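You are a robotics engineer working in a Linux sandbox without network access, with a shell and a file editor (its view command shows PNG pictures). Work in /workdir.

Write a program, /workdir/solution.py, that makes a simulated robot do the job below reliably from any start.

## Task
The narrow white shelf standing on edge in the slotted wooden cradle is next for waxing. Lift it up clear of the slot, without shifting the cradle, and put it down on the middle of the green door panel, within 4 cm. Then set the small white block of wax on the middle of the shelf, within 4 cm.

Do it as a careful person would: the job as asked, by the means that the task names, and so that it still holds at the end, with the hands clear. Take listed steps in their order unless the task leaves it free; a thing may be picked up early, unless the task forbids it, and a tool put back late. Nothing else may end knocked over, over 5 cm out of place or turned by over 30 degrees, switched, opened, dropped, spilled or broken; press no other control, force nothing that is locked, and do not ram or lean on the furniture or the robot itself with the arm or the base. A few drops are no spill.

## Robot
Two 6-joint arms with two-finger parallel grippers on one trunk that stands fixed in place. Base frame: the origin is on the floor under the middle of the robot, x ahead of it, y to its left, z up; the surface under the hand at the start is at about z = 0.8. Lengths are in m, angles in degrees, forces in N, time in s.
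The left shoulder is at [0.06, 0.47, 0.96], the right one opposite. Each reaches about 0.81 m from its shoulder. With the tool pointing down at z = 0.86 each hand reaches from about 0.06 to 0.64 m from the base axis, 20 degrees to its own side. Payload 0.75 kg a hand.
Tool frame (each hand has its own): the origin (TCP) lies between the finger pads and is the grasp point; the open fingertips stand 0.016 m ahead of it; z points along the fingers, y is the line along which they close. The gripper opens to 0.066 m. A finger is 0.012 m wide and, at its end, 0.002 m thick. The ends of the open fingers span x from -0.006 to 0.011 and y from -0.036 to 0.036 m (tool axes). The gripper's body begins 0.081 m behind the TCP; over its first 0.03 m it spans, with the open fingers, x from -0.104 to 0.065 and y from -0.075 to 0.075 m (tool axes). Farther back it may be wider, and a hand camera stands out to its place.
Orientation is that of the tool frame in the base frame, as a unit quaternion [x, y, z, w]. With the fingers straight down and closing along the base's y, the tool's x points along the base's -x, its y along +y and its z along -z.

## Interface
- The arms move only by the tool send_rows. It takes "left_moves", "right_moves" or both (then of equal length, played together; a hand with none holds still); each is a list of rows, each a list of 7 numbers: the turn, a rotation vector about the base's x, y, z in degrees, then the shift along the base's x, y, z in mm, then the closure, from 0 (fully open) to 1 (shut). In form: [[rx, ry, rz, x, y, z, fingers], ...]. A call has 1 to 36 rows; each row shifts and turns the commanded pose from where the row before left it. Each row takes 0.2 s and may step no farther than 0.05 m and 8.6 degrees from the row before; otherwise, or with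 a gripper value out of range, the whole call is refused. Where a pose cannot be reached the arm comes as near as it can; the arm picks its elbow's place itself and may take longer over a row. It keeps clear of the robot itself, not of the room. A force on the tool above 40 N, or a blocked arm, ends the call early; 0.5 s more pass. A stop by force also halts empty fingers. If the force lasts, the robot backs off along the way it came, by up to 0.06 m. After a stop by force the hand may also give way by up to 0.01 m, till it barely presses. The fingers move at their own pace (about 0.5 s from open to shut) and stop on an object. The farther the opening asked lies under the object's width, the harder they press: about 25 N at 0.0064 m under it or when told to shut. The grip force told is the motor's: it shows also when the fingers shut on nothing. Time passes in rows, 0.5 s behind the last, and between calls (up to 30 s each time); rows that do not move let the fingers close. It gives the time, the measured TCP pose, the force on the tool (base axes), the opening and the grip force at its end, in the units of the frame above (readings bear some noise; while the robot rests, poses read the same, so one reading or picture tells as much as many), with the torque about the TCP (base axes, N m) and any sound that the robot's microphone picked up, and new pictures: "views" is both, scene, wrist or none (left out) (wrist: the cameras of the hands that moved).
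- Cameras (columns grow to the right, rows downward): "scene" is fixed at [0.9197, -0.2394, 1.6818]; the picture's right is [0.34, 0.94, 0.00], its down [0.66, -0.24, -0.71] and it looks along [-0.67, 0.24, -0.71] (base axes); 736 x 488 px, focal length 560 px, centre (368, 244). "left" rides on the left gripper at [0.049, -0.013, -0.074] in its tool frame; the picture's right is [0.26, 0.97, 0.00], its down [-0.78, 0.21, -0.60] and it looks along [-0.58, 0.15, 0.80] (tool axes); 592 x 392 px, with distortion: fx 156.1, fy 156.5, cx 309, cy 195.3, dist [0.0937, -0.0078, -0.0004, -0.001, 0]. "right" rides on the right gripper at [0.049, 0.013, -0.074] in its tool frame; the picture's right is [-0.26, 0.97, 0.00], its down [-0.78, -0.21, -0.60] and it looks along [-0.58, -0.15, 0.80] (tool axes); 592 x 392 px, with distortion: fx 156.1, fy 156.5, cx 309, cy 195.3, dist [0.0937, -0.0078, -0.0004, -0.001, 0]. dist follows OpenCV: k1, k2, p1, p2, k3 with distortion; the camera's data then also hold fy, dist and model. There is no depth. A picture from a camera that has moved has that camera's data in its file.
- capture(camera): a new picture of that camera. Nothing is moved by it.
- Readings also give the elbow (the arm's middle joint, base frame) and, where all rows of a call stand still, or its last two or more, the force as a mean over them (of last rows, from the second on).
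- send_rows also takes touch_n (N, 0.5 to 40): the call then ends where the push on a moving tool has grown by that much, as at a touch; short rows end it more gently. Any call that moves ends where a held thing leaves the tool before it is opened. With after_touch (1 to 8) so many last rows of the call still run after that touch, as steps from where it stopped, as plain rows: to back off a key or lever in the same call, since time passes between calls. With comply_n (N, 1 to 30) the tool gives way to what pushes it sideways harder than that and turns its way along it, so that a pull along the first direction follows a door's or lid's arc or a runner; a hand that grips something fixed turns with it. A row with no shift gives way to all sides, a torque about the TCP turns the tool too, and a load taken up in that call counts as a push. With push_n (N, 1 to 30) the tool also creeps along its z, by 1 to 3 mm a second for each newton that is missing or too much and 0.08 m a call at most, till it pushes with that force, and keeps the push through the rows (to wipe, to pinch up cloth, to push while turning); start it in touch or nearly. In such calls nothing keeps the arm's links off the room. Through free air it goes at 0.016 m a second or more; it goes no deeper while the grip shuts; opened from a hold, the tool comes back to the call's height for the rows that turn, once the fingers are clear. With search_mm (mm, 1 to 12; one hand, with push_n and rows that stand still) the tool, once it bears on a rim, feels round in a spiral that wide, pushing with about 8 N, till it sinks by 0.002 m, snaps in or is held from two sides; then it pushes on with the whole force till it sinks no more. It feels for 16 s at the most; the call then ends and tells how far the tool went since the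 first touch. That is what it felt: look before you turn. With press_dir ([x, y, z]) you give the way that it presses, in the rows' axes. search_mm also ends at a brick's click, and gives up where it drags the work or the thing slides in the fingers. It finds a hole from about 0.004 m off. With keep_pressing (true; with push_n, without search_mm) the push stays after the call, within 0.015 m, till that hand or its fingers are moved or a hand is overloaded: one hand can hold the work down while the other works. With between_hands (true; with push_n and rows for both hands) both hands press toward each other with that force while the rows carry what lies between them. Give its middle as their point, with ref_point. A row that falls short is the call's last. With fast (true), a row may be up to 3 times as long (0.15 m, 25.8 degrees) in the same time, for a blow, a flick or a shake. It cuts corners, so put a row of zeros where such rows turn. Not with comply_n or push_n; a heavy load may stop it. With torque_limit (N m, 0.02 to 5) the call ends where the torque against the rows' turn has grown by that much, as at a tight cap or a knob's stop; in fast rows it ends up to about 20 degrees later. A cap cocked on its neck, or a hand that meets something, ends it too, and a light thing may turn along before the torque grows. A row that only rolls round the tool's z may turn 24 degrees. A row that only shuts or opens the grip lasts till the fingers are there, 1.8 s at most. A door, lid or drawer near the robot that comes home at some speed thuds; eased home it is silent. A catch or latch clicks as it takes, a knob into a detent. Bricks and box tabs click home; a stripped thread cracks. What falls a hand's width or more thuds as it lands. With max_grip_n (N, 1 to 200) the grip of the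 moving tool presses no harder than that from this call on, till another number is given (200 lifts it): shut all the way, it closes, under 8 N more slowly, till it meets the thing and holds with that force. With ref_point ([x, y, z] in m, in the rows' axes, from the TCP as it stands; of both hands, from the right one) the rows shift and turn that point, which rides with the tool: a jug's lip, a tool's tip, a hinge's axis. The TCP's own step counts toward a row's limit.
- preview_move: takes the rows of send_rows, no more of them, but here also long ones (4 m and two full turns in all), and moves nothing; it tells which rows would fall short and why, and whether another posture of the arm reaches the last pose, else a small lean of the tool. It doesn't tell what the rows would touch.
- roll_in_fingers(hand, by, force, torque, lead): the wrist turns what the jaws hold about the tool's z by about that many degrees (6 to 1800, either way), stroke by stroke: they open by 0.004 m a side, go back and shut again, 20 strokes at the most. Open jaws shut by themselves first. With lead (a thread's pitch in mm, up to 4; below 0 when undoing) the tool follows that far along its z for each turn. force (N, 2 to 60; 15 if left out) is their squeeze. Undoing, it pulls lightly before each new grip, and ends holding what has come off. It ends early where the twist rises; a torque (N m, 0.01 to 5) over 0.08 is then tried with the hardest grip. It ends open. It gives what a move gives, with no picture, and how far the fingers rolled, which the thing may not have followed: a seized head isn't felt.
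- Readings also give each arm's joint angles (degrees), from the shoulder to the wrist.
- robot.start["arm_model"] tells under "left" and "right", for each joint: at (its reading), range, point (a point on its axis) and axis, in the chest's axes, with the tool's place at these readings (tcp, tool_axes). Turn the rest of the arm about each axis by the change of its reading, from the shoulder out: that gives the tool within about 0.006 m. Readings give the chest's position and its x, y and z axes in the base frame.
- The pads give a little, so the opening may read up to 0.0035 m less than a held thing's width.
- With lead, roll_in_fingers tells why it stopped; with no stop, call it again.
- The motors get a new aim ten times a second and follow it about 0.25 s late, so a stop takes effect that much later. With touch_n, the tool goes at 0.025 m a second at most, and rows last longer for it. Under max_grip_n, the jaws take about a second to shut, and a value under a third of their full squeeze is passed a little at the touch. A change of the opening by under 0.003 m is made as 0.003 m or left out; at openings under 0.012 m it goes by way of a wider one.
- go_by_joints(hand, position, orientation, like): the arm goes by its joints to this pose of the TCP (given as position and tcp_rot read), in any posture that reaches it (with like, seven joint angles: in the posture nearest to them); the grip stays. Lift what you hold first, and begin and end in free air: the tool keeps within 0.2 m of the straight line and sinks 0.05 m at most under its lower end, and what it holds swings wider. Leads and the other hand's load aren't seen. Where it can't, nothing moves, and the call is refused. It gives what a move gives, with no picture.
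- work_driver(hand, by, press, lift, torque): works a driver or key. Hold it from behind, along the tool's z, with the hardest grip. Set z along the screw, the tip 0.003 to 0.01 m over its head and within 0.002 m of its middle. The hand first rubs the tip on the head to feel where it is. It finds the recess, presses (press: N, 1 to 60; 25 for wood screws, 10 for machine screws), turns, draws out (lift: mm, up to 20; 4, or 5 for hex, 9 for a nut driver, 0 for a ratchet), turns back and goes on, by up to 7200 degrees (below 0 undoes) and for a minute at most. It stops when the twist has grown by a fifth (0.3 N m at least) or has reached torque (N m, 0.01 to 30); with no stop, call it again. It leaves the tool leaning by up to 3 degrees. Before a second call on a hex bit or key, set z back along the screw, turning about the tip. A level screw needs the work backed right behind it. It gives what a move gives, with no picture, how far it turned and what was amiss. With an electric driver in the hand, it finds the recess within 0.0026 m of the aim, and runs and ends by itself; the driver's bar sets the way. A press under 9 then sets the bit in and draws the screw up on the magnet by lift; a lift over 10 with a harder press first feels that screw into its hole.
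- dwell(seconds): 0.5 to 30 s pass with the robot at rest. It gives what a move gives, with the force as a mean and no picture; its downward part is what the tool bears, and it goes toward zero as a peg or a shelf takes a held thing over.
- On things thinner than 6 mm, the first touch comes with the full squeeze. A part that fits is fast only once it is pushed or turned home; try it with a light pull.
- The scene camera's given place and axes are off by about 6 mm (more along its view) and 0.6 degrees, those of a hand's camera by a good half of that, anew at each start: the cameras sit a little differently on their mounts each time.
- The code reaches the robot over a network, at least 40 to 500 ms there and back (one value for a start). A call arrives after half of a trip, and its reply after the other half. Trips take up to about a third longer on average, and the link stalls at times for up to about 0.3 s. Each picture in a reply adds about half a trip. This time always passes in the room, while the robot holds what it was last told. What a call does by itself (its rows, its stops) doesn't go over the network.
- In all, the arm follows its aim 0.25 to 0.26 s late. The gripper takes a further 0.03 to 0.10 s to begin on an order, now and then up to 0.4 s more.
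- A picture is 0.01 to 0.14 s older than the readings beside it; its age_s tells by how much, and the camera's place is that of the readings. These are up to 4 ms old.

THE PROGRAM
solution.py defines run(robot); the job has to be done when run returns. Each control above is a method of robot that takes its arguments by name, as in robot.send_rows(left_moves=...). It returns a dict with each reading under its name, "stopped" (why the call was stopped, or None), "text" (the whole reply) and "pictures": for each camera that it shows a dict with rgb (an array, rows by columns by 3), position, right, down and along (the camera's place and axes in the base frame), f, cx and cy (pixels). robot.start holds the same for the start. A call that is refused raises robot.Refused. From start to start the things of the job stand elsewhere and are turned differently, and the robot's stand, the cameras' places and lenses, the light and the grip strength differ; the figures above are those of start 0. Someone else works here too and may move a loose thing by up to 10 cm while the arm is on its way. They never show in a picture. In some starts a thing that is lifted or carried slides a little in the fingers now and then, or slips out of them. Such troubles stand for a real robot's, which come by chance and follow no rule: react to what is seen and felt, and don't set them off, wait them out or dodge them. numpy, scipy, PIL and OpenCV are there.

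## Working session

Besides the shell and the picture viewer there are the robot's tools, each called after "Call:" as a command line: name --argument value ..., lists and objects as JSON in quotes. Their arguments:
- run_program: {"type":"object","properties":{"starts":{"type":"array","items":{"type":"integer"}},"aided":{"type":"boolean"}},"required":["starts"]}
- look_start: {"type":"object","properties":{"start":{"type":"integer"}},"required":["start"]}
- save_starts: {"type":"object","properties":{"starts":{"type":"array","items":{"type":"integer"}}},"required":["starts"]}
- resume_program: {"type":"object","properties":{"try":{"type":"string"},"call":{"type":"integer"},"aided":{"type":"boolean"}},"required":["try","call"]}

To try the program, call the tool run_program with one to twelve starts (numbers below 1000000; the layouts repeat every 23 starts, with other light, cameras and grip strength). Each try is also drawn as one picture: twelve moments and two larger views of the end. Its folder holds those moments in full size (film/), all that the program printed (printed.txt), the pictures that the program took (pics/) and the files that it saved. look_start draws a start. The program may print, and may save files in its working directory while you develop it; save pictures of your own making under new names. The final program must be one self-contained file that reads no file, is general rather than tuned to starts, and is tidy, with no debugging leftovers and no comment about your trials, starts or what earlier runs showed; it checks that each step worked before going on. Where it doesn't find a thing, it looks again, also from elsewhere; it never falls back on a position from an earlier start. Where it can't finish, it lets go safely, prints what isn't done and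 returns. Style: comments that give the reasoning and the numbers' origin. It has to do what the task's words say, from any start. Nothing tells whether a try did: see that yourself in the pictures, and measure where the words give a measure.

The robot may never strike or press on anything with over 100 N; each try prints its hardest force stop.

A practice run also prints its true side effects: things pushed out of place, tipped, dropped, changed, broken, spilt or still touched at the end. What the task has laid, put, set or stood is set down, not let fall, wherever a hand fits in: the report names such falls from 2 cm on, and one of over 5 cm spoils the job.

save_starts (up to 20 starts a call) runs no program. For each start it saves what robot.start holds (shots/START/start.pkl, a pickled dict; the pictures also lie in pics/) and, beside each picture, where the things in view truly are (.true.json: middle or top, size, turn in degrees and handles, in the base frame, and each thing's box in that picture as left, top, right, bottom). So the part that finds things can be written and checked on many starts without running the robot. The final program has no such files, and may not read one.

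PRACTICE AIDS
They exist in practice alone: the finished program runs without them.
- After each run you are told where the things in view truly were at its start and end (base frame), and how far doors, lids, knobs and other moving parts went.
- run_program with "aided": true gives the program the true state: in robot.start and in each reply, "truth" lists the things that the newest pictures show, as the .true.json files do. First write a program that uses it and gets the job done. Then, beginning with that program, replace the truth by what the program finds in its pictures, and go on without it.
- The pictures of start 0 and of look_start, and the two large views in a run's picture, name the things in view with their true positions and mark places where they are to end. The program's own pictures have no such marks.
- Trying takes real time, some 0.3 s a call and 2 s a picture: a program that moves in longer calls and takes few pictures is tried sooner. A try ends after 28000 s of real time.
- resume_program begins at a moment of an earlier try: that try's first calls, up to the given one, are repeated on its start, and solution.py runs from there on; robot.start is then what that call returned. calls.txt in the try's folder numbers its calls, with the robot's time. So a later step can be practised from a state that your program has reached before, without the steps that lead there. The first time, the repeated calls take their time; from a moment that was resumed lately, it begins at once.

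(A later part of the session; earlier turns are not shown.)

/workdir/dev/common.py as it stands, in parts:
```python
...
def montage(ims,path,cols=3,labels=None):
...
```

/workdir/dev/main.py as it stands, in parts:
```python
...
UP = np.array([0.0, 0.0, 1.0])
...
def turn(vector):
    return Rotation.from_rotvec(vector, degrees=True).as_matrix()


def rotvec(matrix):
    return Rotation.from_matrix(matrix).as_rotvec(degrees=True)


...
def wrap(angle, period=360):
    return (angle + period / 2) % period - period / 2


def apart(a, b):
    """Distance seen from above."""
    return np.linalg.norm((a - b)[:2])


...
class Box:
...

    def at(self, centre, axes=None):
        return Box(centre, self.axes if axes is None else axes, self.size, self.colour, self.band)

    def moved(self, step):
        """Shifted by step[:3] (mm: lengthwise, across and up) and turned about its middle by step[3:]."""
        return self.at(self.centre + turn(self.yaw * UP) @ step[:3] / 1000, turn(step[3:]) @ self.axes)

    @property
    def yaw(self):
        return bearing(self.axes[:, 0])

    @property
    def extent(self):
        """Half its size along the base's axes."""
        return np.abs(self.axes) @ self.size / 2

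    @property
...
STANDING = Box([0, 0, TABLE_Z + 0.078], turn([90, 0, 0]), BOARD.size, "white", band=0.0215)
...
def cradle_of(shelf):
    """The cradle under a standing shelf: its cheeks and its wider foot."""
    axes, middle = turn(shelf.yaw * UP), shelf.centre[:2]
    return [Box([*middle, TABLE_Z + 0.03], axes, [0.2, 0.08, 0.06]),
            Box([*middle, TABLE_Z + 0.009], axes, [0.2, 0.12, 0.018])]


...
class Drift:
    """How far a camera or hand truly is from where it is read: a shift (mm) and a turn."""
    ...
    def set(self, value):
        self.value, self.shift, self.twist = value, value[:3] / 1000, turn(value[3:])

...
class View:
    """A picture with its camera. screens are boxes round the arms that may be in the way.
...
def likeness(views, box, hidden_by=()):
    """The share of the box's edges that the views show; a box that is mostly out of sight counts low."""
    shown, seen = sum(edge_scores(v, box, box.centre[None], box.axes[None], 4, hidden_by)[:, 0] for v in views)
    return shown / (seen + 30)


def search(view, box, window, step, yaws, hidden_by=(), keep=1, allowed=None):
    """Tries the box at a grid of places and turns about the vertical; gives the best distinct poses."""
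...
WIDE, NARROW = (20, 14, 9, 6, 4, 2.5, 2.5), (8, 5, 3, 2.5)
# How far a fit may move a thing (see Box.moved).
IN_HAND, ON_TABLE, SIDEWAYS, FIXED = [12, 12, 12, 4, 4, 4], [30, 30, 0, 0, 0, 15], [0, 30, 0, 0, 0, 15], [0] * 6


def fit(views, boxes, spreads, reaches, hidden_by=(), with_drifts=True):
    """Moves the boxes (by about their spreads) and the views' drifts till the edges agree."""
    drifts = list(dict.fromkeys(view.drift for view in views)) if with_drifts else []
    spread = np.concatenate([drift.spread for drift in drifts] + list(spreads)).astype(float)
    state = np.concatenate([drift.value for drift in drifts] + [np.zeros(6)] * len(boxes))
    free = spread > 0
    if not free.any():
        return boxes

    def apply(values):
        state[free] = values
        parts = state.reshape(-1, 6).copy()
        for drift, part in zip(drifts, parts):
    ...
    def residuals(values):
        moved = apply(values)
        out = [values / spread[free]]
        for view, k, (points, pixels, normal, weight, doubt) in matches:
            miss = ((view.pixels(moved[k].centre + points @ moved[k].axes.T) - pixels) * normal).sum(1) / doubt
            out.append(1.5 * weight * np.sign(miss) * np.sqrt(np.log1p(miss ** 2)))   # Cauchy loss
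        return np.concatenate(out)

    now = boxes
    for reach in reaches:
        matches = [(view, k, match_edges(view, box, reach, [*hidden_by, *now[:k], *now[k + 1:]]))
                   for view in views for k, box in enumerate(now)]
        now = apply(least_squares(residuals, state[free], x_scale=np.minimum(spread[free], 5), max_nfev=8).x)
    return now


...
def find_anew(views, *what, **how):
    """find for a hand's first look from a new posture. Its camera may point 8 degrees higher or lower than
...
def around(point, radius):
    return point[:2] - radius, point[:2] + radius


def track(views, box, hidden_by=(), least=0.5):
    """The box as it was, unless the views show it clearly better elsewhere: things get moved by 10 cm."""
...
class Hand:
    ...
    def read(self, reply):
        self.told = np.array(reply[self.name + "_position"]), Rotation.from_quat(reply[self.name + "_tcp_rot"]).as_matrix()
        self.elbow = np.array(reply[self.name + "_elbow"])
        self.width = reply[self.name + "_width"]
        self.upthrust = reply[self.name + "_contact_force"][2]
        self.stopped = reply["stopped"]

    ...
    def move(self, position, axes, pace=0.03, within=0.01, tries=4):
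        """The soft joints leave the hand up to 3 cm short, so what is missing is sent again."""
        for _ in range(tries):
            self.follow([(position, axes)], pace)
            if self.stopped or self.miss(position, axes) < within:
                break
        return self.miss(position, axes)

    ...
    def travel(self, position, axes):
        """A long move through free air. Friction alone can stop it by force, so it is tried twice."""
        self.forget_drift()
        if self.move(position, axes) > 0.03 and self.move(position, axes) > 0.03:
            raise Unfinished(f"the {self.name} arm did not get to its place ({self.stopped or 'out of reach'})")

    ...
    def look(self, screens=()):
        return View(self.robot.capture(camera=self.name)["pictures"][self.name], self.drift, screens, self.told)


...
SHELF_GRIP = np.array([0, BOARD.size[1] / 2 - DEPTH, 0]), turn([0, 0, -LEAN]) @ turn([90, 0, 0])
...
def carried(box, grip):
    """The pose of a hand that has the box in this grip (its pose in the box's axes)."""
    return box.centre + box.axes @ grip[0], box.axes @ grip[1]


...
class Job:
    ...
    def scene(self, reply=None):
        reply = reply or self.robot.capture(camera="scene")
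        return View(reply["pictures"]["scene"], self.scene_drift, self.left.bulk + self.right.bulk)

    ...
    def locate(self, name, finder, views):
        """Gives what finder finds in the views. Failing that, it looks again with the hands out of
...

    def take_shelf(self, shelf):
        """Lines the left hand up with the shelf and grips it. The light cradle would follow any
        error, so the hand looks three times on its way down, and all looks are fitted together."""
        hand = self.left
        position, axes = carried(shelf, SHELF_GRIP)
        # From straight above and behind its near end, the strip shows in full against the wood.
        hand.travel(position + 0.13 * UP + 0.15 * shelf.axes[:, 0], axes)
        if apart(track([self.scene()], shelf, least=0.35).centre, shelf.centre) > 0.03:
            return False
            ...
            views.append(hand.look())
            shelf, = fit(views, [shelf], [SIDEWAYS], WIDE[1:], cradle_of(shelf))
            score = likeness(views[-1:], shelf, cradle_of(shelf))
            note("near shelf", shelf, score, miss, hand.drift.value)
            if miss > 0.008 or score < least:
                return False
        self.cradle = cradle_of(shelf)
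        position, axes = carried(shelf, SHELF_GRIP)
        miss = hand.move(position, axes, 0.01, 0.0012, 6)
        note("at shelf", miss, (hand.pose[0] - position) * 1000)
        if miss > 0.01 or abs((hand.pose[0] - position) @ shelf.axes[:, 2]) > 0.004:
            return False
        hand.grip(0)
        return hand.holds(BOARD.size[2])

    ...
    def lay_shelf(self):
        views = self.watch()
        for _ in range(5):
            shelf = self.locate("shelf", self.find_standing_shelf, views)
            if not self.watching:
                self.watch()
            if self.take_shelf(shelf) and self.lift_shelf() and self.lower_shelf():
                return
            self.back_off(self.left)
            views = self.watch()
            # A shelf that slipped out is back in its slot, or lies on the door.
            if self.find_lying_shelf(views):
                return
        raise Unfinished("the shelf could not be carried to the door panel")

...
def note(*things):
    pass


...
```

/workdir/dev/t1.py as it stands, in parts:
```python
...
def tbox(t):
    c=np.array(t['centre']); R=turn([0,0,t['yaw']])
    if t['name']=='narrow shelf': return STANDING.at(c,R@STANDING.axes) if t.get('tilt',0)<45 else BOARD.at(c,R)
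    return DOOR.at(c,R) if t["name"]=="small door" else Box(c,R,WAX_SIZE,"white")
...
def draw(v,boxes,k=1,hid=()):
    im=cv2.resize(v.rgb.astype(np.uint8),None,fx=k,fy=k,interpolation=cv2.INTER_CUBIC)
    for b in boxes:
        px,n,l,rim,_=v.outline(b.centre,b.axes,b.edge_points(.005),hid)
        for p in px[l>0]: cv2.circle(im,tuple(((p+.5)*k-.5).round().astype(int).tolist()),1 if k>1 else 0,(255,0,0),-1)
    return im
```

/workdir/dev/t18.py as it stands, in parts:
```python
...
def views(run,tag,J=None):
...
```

```bash
cd /workdir; python3 dev/summ.py runs/012* | cut -c1-420; cut -c1-200 runs/012_start40/my.txt | head -70
```

```text
012_start40 D0.90 W0.96/0.94 S0.51 s0.66 n0.05 F0.14 S0.51 s0.61 n0.07 F0.15 S0.51 s0.60 n0.07 F0.15 S0.52 s0.60 n0.04 F0.14 S0.51 s0.59 n0.07 F0.15 Fz (8.6, '#63rest') Stopped: the shelf could not be carried to the door panel.
Not done: laying the shelf on the middle of the door panel.
Not done: setting the wax on the middle of the shelf.
012_start41 D0.86 W0.86/0.92 S0.52 s0.68 n0.86 n0.58 H0.87/0.88/y33.8 H0.84/0.74/y33.8 F0.87 M7/0.85 Xp0.00/-0.08/-0.08 Xw0.72/0.53/0.35 [l0] w0.77 w0.70 w0.00 F0.87 M7/0.86 Xp0.00/-0.08/-0.08 Xw0.74/0.47/0.31 [r35] w0.72 w0.66 w0.66 W0.80/0.87 F0.88 M7/0.86 Xp0.61/0.38/0.30 Fz (7.7, '#96set_down_wax') 
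012_start42 D0.95 W0.94/0.92 S0.56 s0.60 n0.82 n0.55 H0.85/0.91/y33.8 H0.85/0.83/y33.7 F0.84 M14/0.81 Xp0.00/-0.08/-0.08 Xw0.77/0.44/0.36 [r25] w0.71 w0.73 w0.63 W0.78/0.76 F0.84 M14/0.80 Xp0.51/0.24/0.23 Fz (17.1, '#64lower_shelf') 
012_start43 D0.84 W0.91/0.92 S0.52 s0.71 n0.80 n0.43 H0.79/0.89/y45.0 H0.78/0.79/y45.7 F0.88 M6/0.88 Xp0.03/-0.05/-0.05 Xw0.74/0.44/0.46 [l30] w0.80 w0.71 w0.68 F0.88 M6/0.85 Xp0.56/0.36/0.24 Fz (13.2, '#87set_down_wax') 
012_start44 D0.77 W0.91/0.90 S0.57 s0.65 n0.82 n0.48 H0.90/0.90/y23.6 H0.86/0.71/y26.8 F0.83 M25/0.56 Xp0.00/-0.08/-0.08 Xw0.65/0.46/0.33 [l15] w0.70 w0.69 w0.69 F0.88 M25/0.57 Xp0.46/0.26/0.18 Fz (10.2, '#77set_down_wax') 
012_start45 D0.89 W0.90/0.92 S0.54 s0.71 n0.89 n0.74 H0.83/0.89/y41.2 H0.83/0.73/y41.5 F0.85 M7/0.84 Xp0.00/-0.08/-0.08 Xw0.76/0.52/0.27 [r10] w0.82 w0.81 w0.77 W0.76/0.86 F0.86 M7/0.82 Xp0.50/0.21/0.23 Fz (16.5, '#84set_down_wax') 
012_start46 D0.94 W0.94/0.89 S0.57 s0.70 n0.80 n0.75 H0.75/0.88/y32.3 H0.76/0.75/y32.6 F0.93 M6/0.89 Xp0.00/-0.08/-0.08 Xw0.71/0.47/0.38 [l5] w0.81 w0.00 F0.93 M6/0.89 Xp0.00/-0.08/-0.08 Xw0.71/0.44/0.40 [l5] w0.83 w0.78 w0.72 F0.94 M6/0.89 Xp0.46/0.29/0.25 Fz (13.0, '#96set_down_wax') 
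012_start47 D0.63 W0.61/0.93 S0.48 s0.63 n0.85 n0.46 H0.71/0.73/y50.3 H0.82/0.76/y56.1 F0.75 M7/0.73 Xp0.02/-0.07/-0.08 Xw0.75/0.37/0.33 [r20] w0.75 w0.72 w0.68 W0.51/0.87 F0.76 M9/0.67 Xp0.57/0.27/0.25 Fz (8.7, '#95rest') 
012_start48 D0.94 W0.94/0.94 S0.52 s0.65 n0.79 n0.55 H0.79/0.92/y46.4 H0.84/0.87/y47.2 F0.85 M4/0.80 Xp0.00/-0.08/-0.08 Xw0.80/0.53/0.33 [r25] w0.72 w0.04 W0.79/0.75 F0.86 M4/0.80 Xp0.00/-0.08/-0.08 Xw0.79/0.57/0.27 [l0] w0.80 w0.72 w0.75 F0.85 M4/0.80 Xp0.00/-0.08/-0.08 Xw0.82/0.41/0.38 [r5] w0.75 w0.77 w0.78 W0.79/0.75 F0.86 M4/0.79 Xp0.54/0.30/0.29 Fz (20.0, '#142set_down_wax') 
012_start49 D0.94 W0.94/0.89 S0.50 s0.61 n0.83 n0.65 H0.71/0.91/y54.7 H0.79/0.90/y55.0 F0.92 M24/0.85 Xp0.00/-0.08/-0.08 Xw0.79/0.55/0.30 [l15] w0.67 w0.03 F0.92 M24/0.85 Xp0.00/-0.08/-0.08 Xw0.83/0.55/0.27 [l15] w0.64 w0.51 w0.62 F0.92 M24/0.85 Xp0.50/0.28/0.16 Fz (9.1, '#95rest') 
012_start50 D0.78 W0.82/0.92 S0.49 s0.58 n0.74 n0.52 H0.86/0.77/y11.7 H0.76/0.62/y12.7 F0.81 M3/0.67 Xp0.00/-0.08/-0.08 Xw0.75/0.36/0.33 [l30] w0.67 w0.62 w0.59 F0.80 M1/0.65 Xp0.67/0.36/0.34 Fz (13.8, '#93set_down_wax') 
012_start51 D0.76 W0.77/0.93 S0.47 s0.71 n0.80 n0.81 H0.77/0.80/y35.4 H0.80/0.62/y34.9 F0.79 M6/0.63 Xp0.00/-0.08/-0.08 Xw0.70/0.36/0.41 [r20] w0.75 w0.69 w0.66 W0.55/0.70 F0.80 M6/0.62 Xp0.57/0.38/0.37 Fz (13.9, '#58lower_shelf') 
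door <0.349 -0.145 0.808 y90.4 t0.0,0.0> 0.9013
        #1 watch right t6 p[0.395, -0.3649, 1.0839] w0.0660 F[-16.8, 1.3, -7.7]
      T2 shelf[0.48, 0.199, 0.878, -90.0, 0] door[0.345, -0.151, 0.808, -90.0, 0] wax[0.283, 0.108, 0.812, -85.0, 0] cradle[0.48, 0.199, 0.83, -90.0, 0]
watch <0.344 -0.151 0.808 y90.1 t0.0,0.0> (0.9567, 0.939) [2.8 -3.2 8.0 -0.3 0.3 0.2] [-1.1 1.4 -3.8 -3.8 0.8 1.8]
shelf <0.478 0.199 0.878 y90.1 t0.0,90.0> 0.5134
        #4 take_shelf left t21 p[0.4759, 0.3477, 1.0446] w0.0660 F[-16.2, 0.7, -5.8]
track <0.478 0.199 0.878 y90.1 t0.0,90.0> 0.5132 <0.478 0.199 0.878 y90.1 t0.0,90.0> 0.5132
wrist shelf <0.487 0.197 0.878 y94.9 t0.0,90.0> 0.6551
        #7 take_shelf left t25 p[0.487, 0.2039, 0.973] w0.0660 F[-16.4, 7.6, -2.8]
        #8 take_shelf left t26 p[0.4892, 0.2007, 0.9733] w0.0660 F[-15.7, 7.5, -3.5]
near shelf <0.485 0.197 0.878 y92.8 t0.0,90.0> 0.04799 0.0007237 [0.3 -3.4 -0.9 -1.2 -2.2 -1.3]
        #10 back_off left t28 p[0.4888, 0.2043, 0.9805] w0.0660 F[-8.4, 2.7, -7.0]
        #11 back_off left t29 p[0.4896, 0.209, 0.99] w0.0660 F[0.3, -1.2, -8.4]
        #12 back_off left t31 p[0.4894, 0.2133, 1.0091] w0.0660 F[2.2, -0.4, -7.0]
        #13 back_off left t32 p[0.4881, 0.2177, 1.1083] w0.0660 F[-17.2, 6.0, -10.9]
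        #14 rest left t36 p[0.3072, 0.4595, 1.1036] w0.0660 F[11.4, -1.1, 6.8]
flat <0.213 -0.024 0.824 y76.8 t0.0,0.0> 0.1432
shelf <0.478 0.199 0.878 y90.1 t0.0,90.0> 0.5148
        #17 take_shelf left t48 p[0.4709, 0.353, 1.0427] w0.0660 F[-16.6, 2.0, -6.2]
track <0.478 0.199 0.878 y90.1 t0.0,90.0> 0.5139 <0.478 0.199 0.878 y90.1 t0.0,90.0> 0.5141
wrist shelf <0.487 0.198 0.878 y94.6 t0.0,90.0> 0.6077
        #20 take_shelf left t52 p[0.4864, 0.2019, 0.9739] w0.0660 F[-15.1, 7.4, -2.4]
near shelf <0.488 0.198 0.878 y93.9 t0.0,90.0> 0.06803 0.002065 [0.3 -3.7 -0.8 -1.1 -2.2 -0.2]
        #22 back_off left t54 p[0.4878, 0.205, 0.9831] w0.0660 F[-11.9, 4.2, -6.0]
        #23 back_off left t55 p[0.4872, 0.2113, 0.9902] w0.0660 F[2.1, -2.0, -8.0]
        #24 back_off left t57 p[0.4855, 0.2129, 1.0101] w0.0660 F[1.1, -1.8, -8.4]
        #25 back_off left t58 p[0.486, 0.2196, 1.1066] w0.0660 F[-16.8, 6.1, -10.5]
        #26 rest left t62 p[0.3051, 0.4597, 1.1066] w0.0660 F[12.5, -1.7, 5.6]
flat <0.213 -0.023 0.824 y77.4 t0.0,0.0> 0.1465
shelf <0.478 0.199 0.878 y90.1 t0.0,90.0> 0.5136
        #29 take_shelf left t75 p[0.4705, 0.3532, 1.0418] w0.0660 F[-15.8, 1.3, -5.6]
track <0.478 0.199 0.878 y90.1 t0.0,90.0> 0.5135 <0.478 0.199 0.878 y90.1 t0.0,90.0> 0.5136
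wrist shelf <0.485 0.198 0.878 y94.0 t0.0,90.0> 0.5963
        #32 take_shelf left t79 p[0.4872, 0.2012, 0.9739] w0.0660 F[-15.5, 8.2, -1.7]
near shelf <0.488 0.198 0.878 y93.8 t0.0,90.0> 0.06781 0.001649 [0.3 -4.0 -1.1 -1.1 -2.2 -0.4]
        #34 back_off left t81 p[0.4871, 0.2055, 0.9807] w0.0660 F[-6.9, 1.8, -6.4]
        #35 back_off left t82 p[0.4881, 0.2101, 0.9902] w0.0660 F[0.1, -0.1, -9.0]
        #36 back_off left t83 p[0.4882, 0.2136, 1.0102] w0.0660 F[0.3, -1.2, -8.1]
        #37 back_off left t84 p[0.4883, 0.2187, 1.1055] w0.0660 F[-15.2, 5.1, -10.1]
        #38 rest left t88 p[0.302, 0.4579, 1.1065] w0.0660 F[12.8, -1.9, 6.0]
flat <0.213 -0.023 0.824 y77.1 t0.0,0.0> 0.1472
shelf <0.478 0.199 0.878 y90.1 t0.0,90.0> 0.5151
        #41 take_shelf left t101 p[0.4696, 0.3538, 1.0424] w0.0660 F[-15.5, 2.1, -6.5]
track <0.478 0.199 0.878 y90.1 t0.0,90.0> 0.5134 <0.478 0.199 0.878 y90.1 t0.0,90.0> 0.5136
wrist shelf <0.485 0.198 0.878 y94.0 t0.0,90.0> 0.6044
        #44 take_shelf left t105 p[0.4867, 0.204, 0.9735] w0.0660 F[-15.1, 7.9, -2.3]
near shelf <0.490 0.198 0.878 y94.5 t0.0,90.0> 0.03723 0.002907 [0.2 -3.7 -0.6 -1.1 -2.1 0.2]
        #46 back_off left t107 p[0.4879, 0.2058, 0.9831] w0.0660 F[-10.6, 3.2, -6.0]
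        #47 back_off left t108 p[0.4872, 0.2135, 0.9896] w0.0660 F[0.8, -1.2, -8.9]
        #48 back_off left t110 p[0.4879, 0.2169, 1.01] w0.0660 F[3.0, -2.1, -7.6]
        #49 back_off left t111 p[0.4872, 0.2207, 1.1024] w0.0660 F[-13.5, 4.4, -10.8]
        #50 rest left t115 p[0.3028, 0.4601, 1.1075] w0.0660 F[12.9, -2.2, 6.3]
flat <0.213 -0.024 0.824 y76.8 t0.0,0.0> 0.1397
shelf <0.478 0.199 0.878 y90.1 t0.0,90.0> 0.5141
        #53 take_shelf left t128 p[0.4717, 0.3534, 1.0432] w0.0660 F[-17.2, 1.3, -6.5]
track <0.478 0.199 0.878 y90.1 t0.0,90.0> 0.5137 <0.478 0.199 0.878 y90.1 t0.0,90.0> 0.5138
wrist shelf <0.487 0.198 0.878 y94.6 t0.0,90.0> 0.5937
        #56 take_shelf left t132 p[0.4863, 0.2033, 0.9731] w0.0660 F[-16.9, 8.3, -2.2]
near shelf <0.487 0.198 0.878 y93.2 t0.0,90.0> 0.07022 0.002911 [0.3 -3.4 -0.6 -1.2 -2.2 -1.0]
        #58 back_off left t133 p[0.4864, 0.2059, 0.9795] w0.0660 F[-7.5, 1.8, -6.7]
        #59 back_off left t135 p[0.4878, 0.2117, 0.99] w0.0660 F[5.4, -2.3, -6.4]
        #60 back_off left t136 p[0.4872, 0.2161, 1.0083] w0.0660 F[1.8, -0.6, -9.0]
        #61 back_off left t137 p[0.4872, 0.2195, 1.0995] w0.0660 F[-10.3, 2.3, -9.9]
        #62 rest left t141 p[0.3023, 0.4599, 1.1101] w0.0660 F[12.7, -1.8, 5.2]
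        #63 rest left t142 p[0.2986, 0.4606, 1.1006] w0.0660 F[12.4, -1.9, 8.6]
flat <0.213 -0.023 0.824 y77.0 t0.0,0.0> 0.1475
```

```bash
cd /workdir/dev; cat > t28.py <<'E'
from t18 import *
run=sys.argv[1]
L=views(run,'take_shelf')[:2]; T=tbox(L[0][2]['narrow shelf']); T=T.at(T.centre,turn([0,0,180])@T.axes); d=Drift(4,3.5)
shelf=T.moved(np.array([0,2,0,0,0,0])); V=[View(L[0][0],d,(),L[0][1])]
window=around(shelf.centre,np.abs(shelf.axes[:2])@[.001,0,.05])
shelf,sc=find_anew(V,shelf,window,.004,np.arange(-10,11,2),cradle_of(shelf),spread=SIDEWAYS); print(sc,d.value,shelf.centre*1000,shelf.yaw)
shelf,=fit(V,[shelf],[SIDEWAYS],NARROW[1:],cradle_of(shelf)); print(d.value,shelf.centre*1000,shelf.yaw)
V.append(View(L[1][0],d,(),L[1][1]))
ims=[draw(v,[shelf],1,cradle_of(shelf)) for v in V]
shelf,=fit(V,[shelf],[SIDEWAYS],WIDE[1:],cradle_of(shelf)); print(d.value,shelf.centre*1000,shelf.yaw,[likeness([v],shelf,cradle_of(shelf)) for v in V])
ims+=[draw(v,[shelf],1,cradle_of(shelf)) for v in V]+[(v.maps['white']*255).astype(np.uint8) for v in V]
montage(ims,'/tmp/a.png',2)
E
python3 t28.py 012_start40
```

```text
0.6648217116185157 [ 0.0  0.0  0.0 -2.9 -0.7  0.4] [ 487.2  198.2  878.0] 94.85902783432128
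[ 0.2 -2.3 -0.4 -1.3 -2.3 -0.0] [ 488.7  198.4  878.0] 94.11090808751736
[ 0.3 -2.8 -0.9 -1.1 -2.2 -1.3] [ 485.3  198.1  878.0] 92.78793664810654 [np.float64(0.65008727941766), np.float64(0.04828674277364655)]
```

View /tmp/a.png

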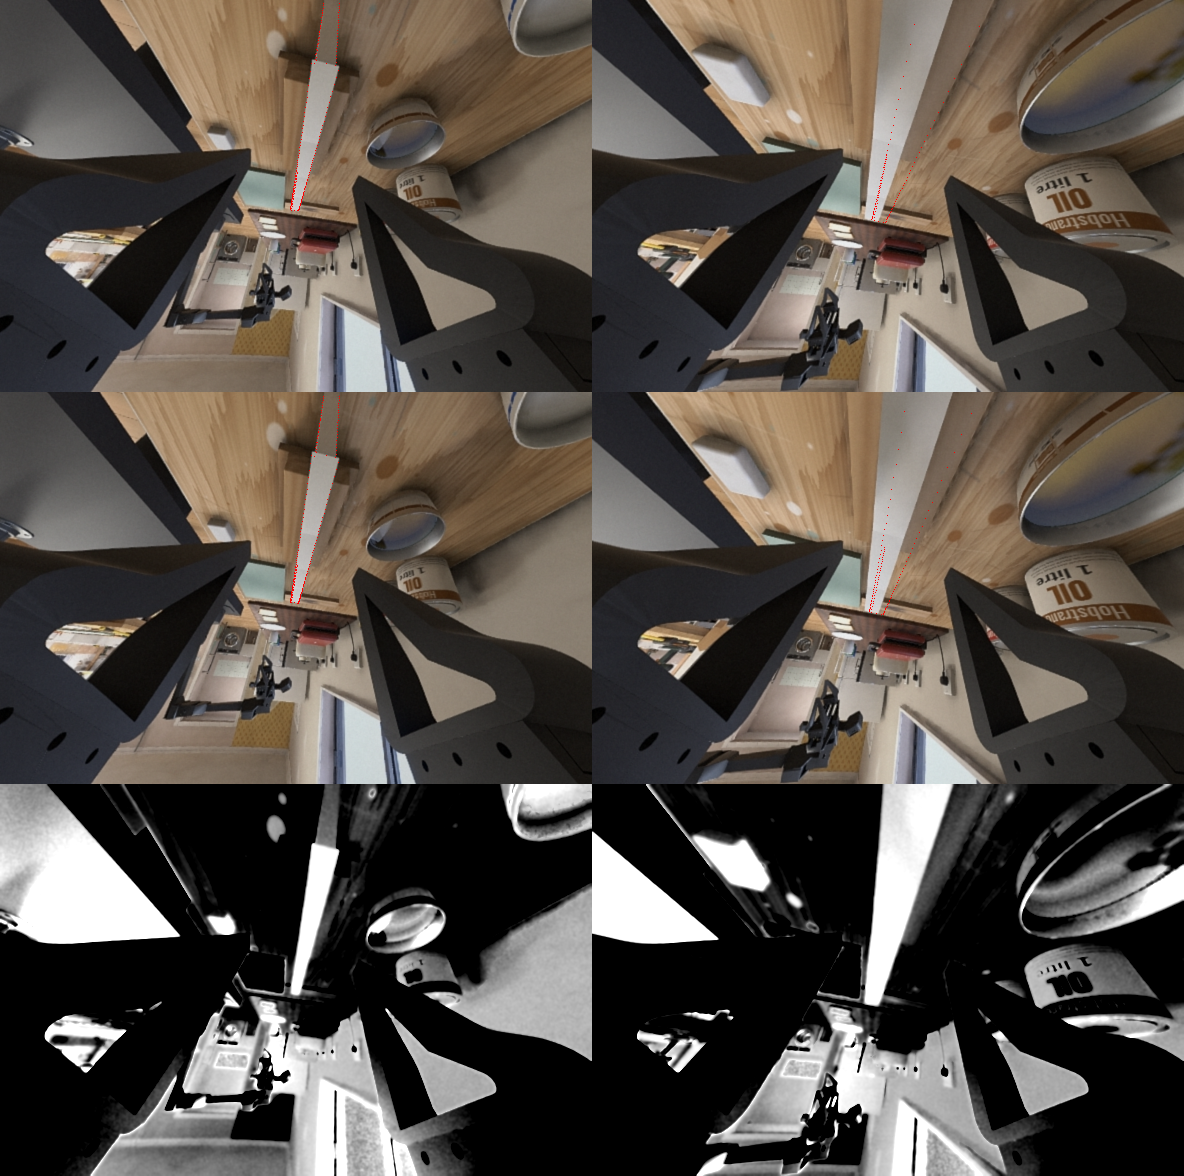

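```bash
cd /workdir/dev; python3 - <<'E'
s=open('main.py').read()
def rep(a,b):
    global s
    assert s.count(a)==1,(s.count(a),a)
    s=s.replace(a,b)
rep('''    @property
    def yaw(self):''','''    def step_to(self, other):
        return np.concatenate([turn(-self.yaw * UP) @ (other.centre - self.centre) * 1000, rotvec(other.axes @ self.axes.T)])

    @property
    def yaw(self):''')
rep('''def fit(views, boxes, spreads, reaches, hidden_by=(), with_drifts=True):
    """Moves the boxes (by about their spreads) and the views' drifts till the edges agree."""
''','''def fit(views, boxes, spreads, reaches, hidden_by=(), with_drifts=True, starts=None):
    """Moves the boxes (by about their spreads) and the views' drifts till the edges agree.
    starts are where the boxes seem to be under the drifts as they are now."""
    now = starts or boxes
''')
rep("[np.zeros(6)] * len(boxes))","[box.step_to(start) for box, start in zip(boxes, now)])")
rep('''    now = boxes
    for reach''','''    for reach''')
open('main.py','w').write(s)
E
cat > t29.py <<'E'
from t18 import *
def job(run):
    L=views(run,'take_shelf')[:3]; txt=open(f'/workdir/runs/{run}/my.txt').read()
    if 'start40' in run: L=L[:2]
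    m=re.search(r'\nshelf <(\S+) (\S+) \S+ y(\S+)',txt); S=STANDING.at([float(m[1]),float(m[2]),.878],turn([0,0,float(m[3])])@STANDING.axes)
    o=f'{run:12}'; res=[]
    window=around(S.centre,np.abs(S.axes[:2])@[.001,0,.05]); d=Drift(4,3.5)
    VV=[View(p,d,(),tl) for p,tl,_ in L]
    seen,sc=find_anew(VV[:1],S,window,.004,np.arange(-10,11,2),cradle_of(S),spread=SIDEWAYS); d0=d.value.copy()
    def rel(v,s):  # shelf as the hand has it
        P=v.pivot+d.shift; return np.array([(s.centre+.035*UP-P)@s.axes[:,2]*1000,wrap(s.yaw-d.value[5])])
    for spread in (None,[0,8,0,0,0,1.5],[0,5,0,0,0,1]):
        d.set(d0.copy()); s=seen; V=VV[:1]
        F=lambda V,s,r: fit(V,[s],[SIDEWAYS],r,cradle_of(s))[0] if spread is None else fit(V,[S],[spread],r,cradle_of(s),starts=[s])[0]
        s=F(V,s,NARROW[1:]); e=[]
        for v in VV[1:]:
            V=V+[v]; a=rel(v,s); s=F(V,s,WIDE[1:]); e.append((rel(v,s)-a)[0])
        o+=f' | {np.array(e)} '+' '.join('%.2f'%likeness([v],s,cradle_of(s)) for v in V)+f' y{s.yaw:.1f} {d.value[3:]}'
        res.append([abs(e[0]),abs(e[-1]),likeness(V[1:2],s,cradle_of(s)),likeness(V[-1:],s,cradle_of(s))])
    return o,res
if __name__=='__main__':
    runs=[os.path.basename(r) for r in sorted(glob.glob('/workdir/runs/009*')+glob.glob('/workdir/runs/01[12]*')) if 'start17' not in r]
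    with Pool(2) as P: R=P.map(job,runs)
    print('\n'.join(r[0] for r in R)); print((np.mean([r[1] for r in R],0)*[1,1,100,100]))
E
python3 t29.py
```

```text
009_start0   | [ 3.5  0.3] 0.74 0.79 0.79 y89.6 [-1.2 -0.2  1.2] | [-2.8  0.2] 0.75 0.79 0.79 y89.6 [-1.2 -0.2  1.2] | [-3.1  0.2] 0.74 0.79 0.79 y89.6 [-1.2 -0.2  1.2]
009_start10  | [ 2.4 -0.4] 0.77 0.86 0.76 y89.9 [ 1.5 -2.0  0.7] | [-1.5 -0.2] 0.76 0.87 0.71 y89.9 [ 1.6 -2.0  0.7] | [-1.7 -0.4] 0.76 0.87 0.71 y89.9 [ 1.6 -2.0  0.7]
009_start12  | [-2.9 -0.0] 0.72 0.89 0.54 y90.3 [ 3.4  2.7 -1.3] | [-0.2 -0.1] 0.72 0.89 0.54 y90.3 [ 3.5  2.7 -1.3] | [-0.0 -0.1] 0.72 0.89 0.54 y90.2 [ 3.5  2.7 -1.3]
009_start14  | [-2.0 -0.6] 0.68 0.79 0.69 y90.0 [-0.5  0.4 -0.6] | [-0.1 -0.5] 0.69 0.80 0.66 y89.9 [-0.4  0.3 -0.6] | [ 0.1 -0.6] 0.68 0.79 0.71 y90.0 [-0.5  0.4 -0.6]
009_start15  | [ 2.5  0.2] 0.73 0.83 0.24 y89.9 [ 1.9 -1.1  0.9] | [-1.3  0.2] 0.74 0.84 0.23 y89.9 [ 1.9 -1.2  0.9] | [-1.6  0.2] 0.73 0.83 0.24 y89.9 [ 1.9 -1.1  0.9]
009_start18  | [ 2.8 -0.3] 0.57 0.83 0.50 y90.1 [-0.2  0.0  0.6] | [ 1.1 -0.3] 0.57 0.83 0.51 y90.1 [-0.2  0.0  0.6] | [ 0.8 -0.3] 0.57 0.83 0.50 y90.2 [-0.2  0.0  0.6]
009_start22  | [ 4.3 -1.7] 0.59 0.82 0.59 y89.6 [ 0.6  0.2  1.0] | [ 0.3 -1.7] 0.59 0.82 0.54 y89.6 [ 0.6  0.2  1.0] | [ 0.0 -1.7] 0.58 0.82 0.56 y89.6 [ 0.5  0.3  1.0]
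009_start4   | [-8.7 -0.0] 0.65 0.82 0.37 y90.4 [ 2.6 -2.3 -3.7] | [-2.4 -0.0] 0.65 0.82 0.37 y90.4 [ 2.6 -2.3 -3.7] | [-2.0 -0.0] 0.65 0.82 0.38 y90.4 [ 2.6 -2.3 -3.7]
009_start5   | [ 4.2 -0.4] 0.68 0.74 0.60 y90.4 [-3.3  0.2  2.5] | [-1.4 -0.4] 0.68 0.74 0.59 y90.4 [-3.3  0.2  2.4] | [-1.8 -0.4] 0.68 0.73 0.59 y90.4 [-3.3  0.2  2.4]
009_start6   | [-2.4  0.3] 0.73 0.89 0.80 y89.9 [ 3.0  0.3 -0.7] | [ 1.5  0.3] 0.72 0.89 0.81 y89.9 [ 2.9  0.2 -0.7] | [ 1.7  0.2] 0.73 0.89 0.80 y89.9 [ 2.9  0.3 -0.7]
009_start7   | [ 4.6 -1.3] 0.76 0.87 0.42 y90.1 [ 3.3  2.4  1.5] | [ 0.9 -1.3] 0.77 0.87 0.41 y90.0 [ 3.3  2.3  1.5] | [ 0.7 -1.3] 0.76 0.87 0.40 y90.0 [ 3.3  2.3  1.5]
009_start9   | [-5.3 -0.6] 0.68 0.56 0.76 y90.0 [-0.2 -1.3 -1.1] | [-0.5  0.0] 0.75 0.57 0.57 y90.2 [ 1.2 -4.3  0.0] | [-0.5  0.0] 0.75 0.57 0.57 y90.2 [ 1.2 -4.3  0.0]
011_start1   | [-14.3   0.1] 0.61 0.90 0.79 y89.0 [ 1.4  0.8 -5.5] | [-4.2  0.3] 0.61 0.91 0.76 y89.0 [ 1.4  0.9 -5.5] | [-3.5  0.4] 0.61 0.91 0.75 y89.1 [ 1.4  0.9 -5.5]
011_start20  | [ 5.3 -0.3] 0.70 0.67 0.42 y90.5 [ 3.5  0.5  1.6] | [ 1.7 -0.3] 0.70 0.66 0.41 y90.5 [ 3.5  0.5  1.6] | [ 1.4 -0.3] 0.70 0.67 0.41 y90.5 [ 3.6  0.5  1.6]
011_start26  | [-5.2 -2.6] 0.59 0.86 0.60 y89.4 [ 3.4 -1.0 -4.6] | [-5.7  1.1] 0.57 0.86 0.49 y89.4 [ 3.1 -1.1 -4.6] | [-6.3  0.9] 0.57 0.86 0.50 y89.4 [ 3.1 -1.1 -4.6]
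011_start27  | [-9.0  0.1] 0.71 0.90 0.21 y90.3 [ 2.4 -2.3 -3.7] | [-0.3  0.1] 0.71 0.90 0.20 y90.3 [ 2.4 -2.3 -3.7] | [ 0.5  0.1] 0.70 0.90 0.29 y90.3 [ 2.4 -2.4 -3.8]
011_start28  | [ 3.9 -0.2] 0.64 0.65 0.51 y90.4 [-3.6 -1.0  2.5] | [-1.8 -0.2] 0.64 0.65 0.51 y90.4 [-3.6 -1.0  2.5] | [-2.2 -0.2] 0.64 0.65 0.51 y90.4 [-3.6 -1.0  2.5]
011_start29  | [-1.1  0.0] 0.71 0.88 0.50 y89.9 [ 1.5 -0.5 -0.6] | [-1.4  0.0] 0.71 0.88 0.50 y90.0 [ 1.5 -0.5 -0.6] | [-1.4  0.0] 0.71 0.88 0.51 y90.0 [ 1.5 -0.5 -0.6]
011_start30  | [ 3.4 -0.4] 0.67 0.76 0.60 y90.1 [ 2.8  2.1  1.0] | [ 0.5 -0.4] 0.67 0.77 0.60 y90.1 [ 2.8  2.1  1.0] | [ 0.2 -0.4] 0.67 0.77 0.60 y90.1 [ 2.8  2.1  1.0]
011_start31  | [ 2.9 -0.4] 0.77 0.84 0.64 y90.0 [-1.5  0.3  1.3] | [-0.9 -0.4] 0.77 0.84 0.64 y90.0 [-1.5  0.4  1.3] | [-1.2 -0.5] 0.77 0.84 0.64 y90.0 [-1.5  0.4  1.3]
011_start32  | [ 0.2  0.6] 0.66 0.72 0.78 y89.9 [-0.6 -3.5 -1.3] | [-1.7  0.6] 0.66 0.71 0.78 y89.8 [-0.6 -3.5 -1.3] | [-1.9  0.7] 0.66 0.71 0.78 y89.8 [-0.6 -3.5 -1.3]
011_start33  | [ 2.8  0.4] 0.76 0.74 0.80 y89.8 [ 1.5 -2.0  1.0] | [-1.1  0.5] 0.76 0.74 0.84 y89.9 [ 1.5 -2.0  1.0] | [-1.0  0.3] 0.76 0.74 0.85 y89.9 [ 1.5 -2.0  1.0]
011_start9   | [ 1.5 -0.2] 0.75 0.90 0.82 y90.1 [ 1.1 -4.2 -0.0] | [-0.9 -0.2] 0.75 0.89 0.82 y90.1 [ 1.1 -4.2 -0.0] | [-0.9 -0.2] 0.75 0.89 0.82 y90.1 [ 1.1 -4.2 -0.0]
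012_start40  | [-3.4] 0.65 0.05 y92.8 [-1.2 -2.2 -1.3] | [-2.3] 0.64 0.77 y89.7 [-1.0 -2.1 -4.4] | [-1.6] 0.64 0.77 y89.8 [-1.0 -2.1 -4.4]
012_start41  | [ 2.3 -0.3] 0.70 0.88 0.59 y90.2 [-0.3 -0.9  1.0] | [-0.5 -0.3] 0.70 0.88 0.61 y90.2 [-0.3 -0.8  1.0] | [-0.6 -0.3] 0.70 0.88 0.61 y90.2 [-0.3 -0.8  1.0]
012_start42  | [-2.5 -0.4] 0.63 0.83 0.54 y89.9 [ 0.2 -2.9 -1.2] | [ 0.0 -0.4] 0.63 0.83 0.54 y89.9 [ 0.2 -2.9 -1.2] | [ 0.3 -0.4] 0.63 0.83 0.53 y89.9 [ 0.2 -2.9 -1.2]
012_start43  | [ 2.5  0.0] 0.71 0.82 0.43 y90.0 [ 3.5  1.2  0.7] | [-1.2 -0.0] 0.71 0.82 0.43 y90.0 [ 3.5  1.2  0.7] | [-1.3 -0.1] 0.71 0.82 0.43 y90.0 [ 3.5  1.2  0.7]
012_start44  | [ 0.8 -0.1] 0.69 0.82 0.51 y89.9 [ 0.9 -1.3  0.1] | [ 0.2 -0.1] 0.69 0.82 0.50 y89.9 [ 0.9 -1.3  0.1] | [ 0.2 -0.1] 0.69 0.82 0.47 y89.9 [ 0.9 -1.3  0.1]
012_start45  | [ 2.4 -0.2] 0.73 0.89 0.70 y90.1 [-0.1  0.7  1.3] | [-0.2 -0.2] 0.73 0.89 0.71 y90.1 [-0.1  0.7  1.3] | [-0.3 -0.3] 0.73 0.89 0.71 y90.1 [-0.1  0.6  1.3]
012_start46  | [ 2.8  0.6] 0.72 0.72 0.75 y89.7 [-0.0 -0.0  1.4] | [-2.3  0.6] 0.72 0.72 0.75 y89.7 [-0.1  0.0  1.4] | [-2.7  0.7] 0.72 0.73 0.76 y89.8 [-0.1  0.0  1.5]
012_start47  | [-13.0  -0.4] 0.67 0.83 0.45 y90.4 [ 1.9  2.0 -4.2] | [-1.6 -0.3] 0.67 0.83 0.45 y90.4 [ 1.9  2.0 -4.2] | [-0.8 -0.3] 0.68 0.83 0.46 y90.4 [ 1.9  2.0 -4.2]
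012_start48  | [-3.3 -1.6] 0.64 0.81 0.58 y91.5 [-3.8 -0.0  0.1] | [-0.4 -1.6] 0.64 0.81 0.58 y91.5 [-3.8 -0.0  0.1] | [-0.2 -1.6] 0.64 0.81 0.60 y91.5 [-3.8 -0.1  0.1]
012_start49  | [-11.7  -0.1] 0.66 0.83 0.65 y90.0 [ 1.4  0.6 -4.5] | [-3.6 -0.1] 0.66 0.83 0.65 y90.0 [ 1.4  0.6 -4.5] | [-2.9 -0.1] 0.66 0.83 0.65 y89.9 [ 1.5  0.5 -4.5]
012_start50  | [-7.6 -0.3] 0.61 0.76 0.61 y90.4 [ 3.2 -2.2 -3.5] | [-1.2 -0.0] 0.61 0.76 0.52 y90.4 [ 3.1 -2.2 -3.5] | [-0.8 -0.0] 0.61 0.76 0.62 y90.4 [ 3.2 -2.2 -3.5]
012_start51  | [ 5.2  0.3] 0.73 0.65 0.81 y90.0 [-3.3 -1.3  2.1] | [-2.0  0.2] 0.72 0.65 0.81 y90.0 [-3.3 -1.3  2.1] | [-2.6  0.2] 0.73 0.65 0.81 y90.0 [-3.3 -1.3  2.1]
[[  4.4   0.5  78.2  58.3]
 [  1.4   0.4  80.4  58.8]
 [  1.4   0.4  80.4  59.6]]
```

```bash
cd /workdir/dev; python3 - <<'E'
s=open('main.py').read()
a=s.index("    def take_shelf(self, shelf):"); b=s.index("        miss = hand.move(position, axes, 0.01, 0.0012, 6)")
s=s[:a]+'''    def take_shelf(self, shelf, behind):
        """Lines the left hand up with the shelf and grips it. The light cradle would follow any error, so
        the hand looks three times on its way down, first from behind the grip by this much. All looks are
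        fitted together, and what differs from the scene camera's finding is mostly the hand's drift."""
        hand, cradle = self.left, cradle_of(shelf)
        position, axes = carried(shelf, SHELF_GRIP)
        hand.travel(position + 0.13 * UP + behind * shelf.axes[:, 0], axes)
        if apart(track([self.scene()], shelf, least=0.35).centre, shelf.centre) > 0.03:
            return False
        # A hand tells the shelf's lengthwise place less well than the scene camera, so it searches across it.
        window = around(shelf.centre, np.abs(shelf.axes[:2]) @ [0.001, 0, 0.05])
        views = [hand.look()]
        seen, score = find_anew(views, shelf, window, 0.004, np.arange(-10, 11, 2), cradle, spread=SIDEWAYS)
        note("wrist shelf", seen, score)
        if score < 0.3:
            return False
        seen, = fit(views, [shelf], [IN_SLOT], NARROW[1:], cradle, starts=[seen])
        for height, least in ((0.06, 0.4), (0.012, 0.12)):   # close by, the strip's edges are dim and blurred
            position, axes = carried(seen, SHELF_GRIP)
            miss = hand.move(position + height * UP, axes, 0.02, 0.003, 6)
            views.append(hand.look())
            seen, = fit(views, [shelf], [IN_SLOT], WIDE, cradle, starts=[seen])
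            score = likeness(views[-1:], seen, cradle)
            note("near shelf", seen, score, miss, hand.drift.value)
            if miss > 0.008 or score < least:
                return False
        self.cradle = cradle
        position, axes = carried(seen, SHELF_GRIP)
'''+s[b:]
def rep(a,b):
    global s
    assert s.count(a)==1,(s.count(a),a)
    s=s.replace(a,b)
rep("@ shelf.axes[:, 2]) > 0.004","@ seen.axes[:, 2]) > 0.004")
rep('''        for _ in range(5):
            shelf = self.locate("shelf"''','''        # From above its near end the strip shows in full against the wood; a new try looks from elsewhere.
        for behind in (0.15, 0.1, 0.05, 0.15, 0.1):
            shelf = self.locate("shelf"''')
rep("self.take_shelf(shelf) and","self.take_shelf(shelf, behind) and")
rep('''IN_HAND, ON_TABLE, SIDEWAYS, FIXED = [12, 12, 12, 4, 4, 4], [30, 30, 0, 0, 0, 15], [0, 30, 0, 0, 0, 15], [0] * 6
''','''IN_HAND, IN_SLOT, FIXED = [12, 12, 12, 4, 4, 4], [0, 8, 0, 0, 0, 1.5], [0] * 6
ON_TABLE, SIDEWAYS = [30, 30, 0, 0, 0, 15], [0, 30, 0, 0, 0, 15]
''')
open('main.py','w').write(s)
E
cd ..; sed -n '/^lift/,/^measured/p' runs/012_start44/my.txt | cut -c1-200; for r in 41 42 43 44 45 46 47 48 49 50 51; do grep -E '^held|^lower|^flat' runs/012_start$r/my.txt | sed -n '3,5p' | cut -c1-120 | tr '\n' ' '; echo; done
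```

```text
lift 0.002857
        #26 lift_shelf left t48 p[0.4832, 0.2717, 1.0342] w0.0158 F[1.6, -0.3, -13.1]
        #27 carry_shelf left t52 p[0.2586, -0.0114, 0.9639] w0.0158 F[-0.5, 15.2, -1.9]
      T28 shelf[0.279, -0.018, 0.942, -91.0, 57] cradle[0.479, 0.272, 0.83, -90.0, 0]
   guesses (0.9033, 0.9029, 0.9032, 0.9032, 0.2767, 0.7448, 0.9019)
held <0.295 -0.015 0.808 y91.4 t0.0,0.0> <0.275 -0.022 0.946 y88.7 t0.7,31.1> 0.9033 0.8971 [10.3 23.6 6.6] [1.8 1.2 1.8]
        #30 lower_shelf left t55 p[0.2618, -0.0103, 0.9501] w0.0158 F[-2.7, 14.5, -1.5]
        #31 lower_shelf left t56 p[0.2647, -0.0118, 0.9405] w0.0158 F[-1.2, -3.1, 1.9]
        #32 lower_shelf left t57 p[0.2674, -0.0073, 0.9257] w0.0158 F[-1.6, -3.0, 3.3]
        #33 lower_shelf left t58 p[0.2714, -0.0066, 0.9113] w0.0158 F[-1.0, -2.9, 2.2]
        #34 lower_shelf left t59 p[0.274, -0.0045, 0.8964] w0.0158 F[-1.3, -2.8, 2.0]
lower 0.0008553
      T35 shelf[0.293, -0.008, 0.871, -89.0, 53]
      T36 shelf[0.293, -0.007, 0.869, -88.0, 53]
   guesses (0.851, 0.8541, 0.6235, 0.8486, 0.8565, 0.8541, 0.8474)
track <0.295 -0.015 0.808 y91.4 t0.0,0.0> 0.7072 <0.295 -0.015 0.808 y91.4 t0.0,0.0> 0.7031
held <0.295 -0.015 0.808 y91.4 t0.0,0.0> <0.290 -0.012 0.873 y91.2 t0.2,36.3> 0.8565 0.7072 [7.7 26.8 9.7] [0.5 1.3 1.7]
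        #37 lower_shelf left t64 p[0.2754, -0.0056, 0.8823] w0.0160 F[-0.2, 5.8, 3.1]
        #38 lower_shelf left t64 p[0.2743, -0.0074, 0.8798] w0.0160 F[-0.4, 12.8, 5.9]
lower 0.002584
        #39 lower_shelf left t68 p[0.2735, -0.0074, 0.8757] w0.0660 F[-1.6, 5.0, 2.0]
        #40 lower_shelf left t69 p[0.2734, -0.0072, 0.867] w0.0660 F[-1.5, 7.3, 3.2]
        #41 lower_shelf left t70 p[0.2623, -0.0101, 0.868] w0.0660 F[1.1, 0.1, 3.5]
        #42 lower_shelf left t71 p[0.2495, -0.0078, 0.8653] w0.0660 F[1.6, -6.3, -0.3]
        #43 lower_shelf left t72 p[0.2458, -0.0052, 0.8651] w0.0645 F[6.2, -2.7, -3.7]
        #44 lower_shelf left t73 p[0.2414, -0.0042, 0.8661] w0.0638 F[11.1, -2.1, -5.5]
        #45 lower_shelf left t74 p[0.2215, -0.012, 0.8723] w0.0645 F[2.1, -8.2, -3.1]
        #46 lower_shelf left t75 p[0.219, -0.0121, 0.8715] w0.0645 F[1.7, -7.0, -2.8]
        #47 lower_shelf left t76 p[0.2189, -0.0105, 0.871] w0.0648 F[0.3, -5.2, -2.1]
        #48 lower_shelf left t77 p[0.2214, -0.01, 0.8724] w0.0653 F[-2.4, -8.6, 1.3]
        #49 lower_shelf left t78 p[0.227, -0.0053, 0.9923] w0.0655 F[0.2, 1.0, -8.8]
        #50 rest left t83 p[0.2984, 0.457, 1.1222] w0.0655 F[-8.7, 0.8, -9.2]
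        #51 rest left t84 p[0.3006, 0.4603, 1.1056] w0.0655 F[0.3, -0.6, 7.1]
      T52 shelf[0.275, -0.01, 0.824, -90.0, 90]
flat <0.270 -0.013 0.824 y89.7 t0.0,0.0> 0.8251
track <0.295 -0.015 0.808 y91.4 t0.0,0.0> 0.5631 <0.295 -0.015 0.808 y91.8 t0.0,0.0> 0.5732
measured <0.295 -0.015 0.808 y91.4 t0.0,0.0> <0.270 -0.013 0.824 y89.7 t0.0,0.0> 0.02461 0.5631
held <0.346 -0.168 0.808 y90.4 t0.0,0.0> <0.340 -0.167 0.876 y90.4 t0.2,35.0> 0.8378 0.7439 [3.1 33.8 1.1] [0.8 -0.9 0.7 lower 0.003371 flat <0.340 -0.167 0.824 y90.1 t0.0,0.0> 0.8713 
held <0.349 -0.219 0.808 y90.1 t0.0,0.0> <0.343 -0.216 0.874 y74.6 t-0.1,33.9> 0.8478 0.8281 [6.8 33.7 3.8] [3.8 2.2 2.0 lower 0.003263 flat <0.363 -0.220 0.824 y71.8 t0.0,0.0> 0.8408 
held <0.337 -0.128 0.808 y87.4 t0.0,0.0> <0.333 -0.127 0.877 y87.4 t0.1,35.7> 0.7794 0.7912 [8.0 45.7 -1.6] [3.5 0.9 2.4 lower 0.003373 flat <0.331 -0.128 0.824 y87.2 t0.0,0.0> 0.8832 
held <0.295 -0.015 0.808 y91.4 t0.0,0.0> <0.290 -0.012 0.873 y91.2 t0.2,36.3> 0.8565 0.7072 [7.7 26.8 9.7] [0.5 1.3 1.7] lower 0.002584 flat <0.270 -0.013 0.824 y89.7 t0.0,0.0> 0.8251 
held <0.331 -0.162 0.808 y90.2 t0.0,0.0> <0.327 -0.161 0.877 y90.6 t0.6,35.0> 0.8306 0.7319 [3.5 41.5 -3.1] [0.9 -1.2 0. lower 0.003918 flat <0.324 -0.161 0.824 y88.6 t0.0,0.0> 0.8475 
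held <0.345 -0.031 0.808 y90.3 t0.0,0.0> <0.341 -0.030 0.878 y90.4 t0.1,36.1> 0.7637 0.7491 [0.9 32.6 -1.7] [-1.3 -2.1 - lower 0.003035 flat <0.340 -0.029 0.824 y89.0 t0.0,0.0> 0.9324 
held <0.396 -0.166 0.808 y90.2 t0.0,0.0> <0.397 -0.165 0.875 y90.1 t-0.4,34.2> 0.8237 0.7578 [-15.4 56.1 -6.0] [2.1 3.7  lower 0.002697 flat <0.389 -0.170 0.824 y90.0 t0.0,0.0> 0.749 
held <0.350 -0.208 0.808 y90.2 t0.0,0.0> <0.346 -0.207 0.874 y75.4 t0.2,35.0> 0.8422 0.8703 [-7.0 47.2 -2.0] [0.6 0.6 1. lower 0.003389 flat <0.354 -0.209 0.824 y72.5 t0.0,0.0> 0.852 
held <0.351 -0.055 0.808 y175.5 t0.0,0.0> <0.368 -0.051 0.880 y165.7 t-0.1,34.7> 0.7929 0.9022 [-1.1 55.0 7.0] [0.9 4.7  lower 0.0009967 flat <0.372 -0.044 0.824 y165.6 t0.0,0.0> 0.9187 
held <0.344 -0.130 0.808 y90.2 t0.0,0.0> <0.337 -0.127 0.871 y89.2 t0.6,34.9> 0.7627 0.6191 [13.7 12.7 3.3] [5.4 3.9 3.5 lower 0.001137 flat <0.347 -0.130 0.824 y89.0 t0.0,0.0> 0.8145 
held <0.351 -0.217 0.808 y90.3 t0.0,0.0> <0.347 -0.216 0.875 y74.8 t0.2,34.2> 0.7988 0.6238 [-2.9 34.9 -0.6] [1.3 -1.8 3 lower 0.003859 flat <0.357 -0.218 0.824 y74.1 t0.0,0.0> 0.7912 
```

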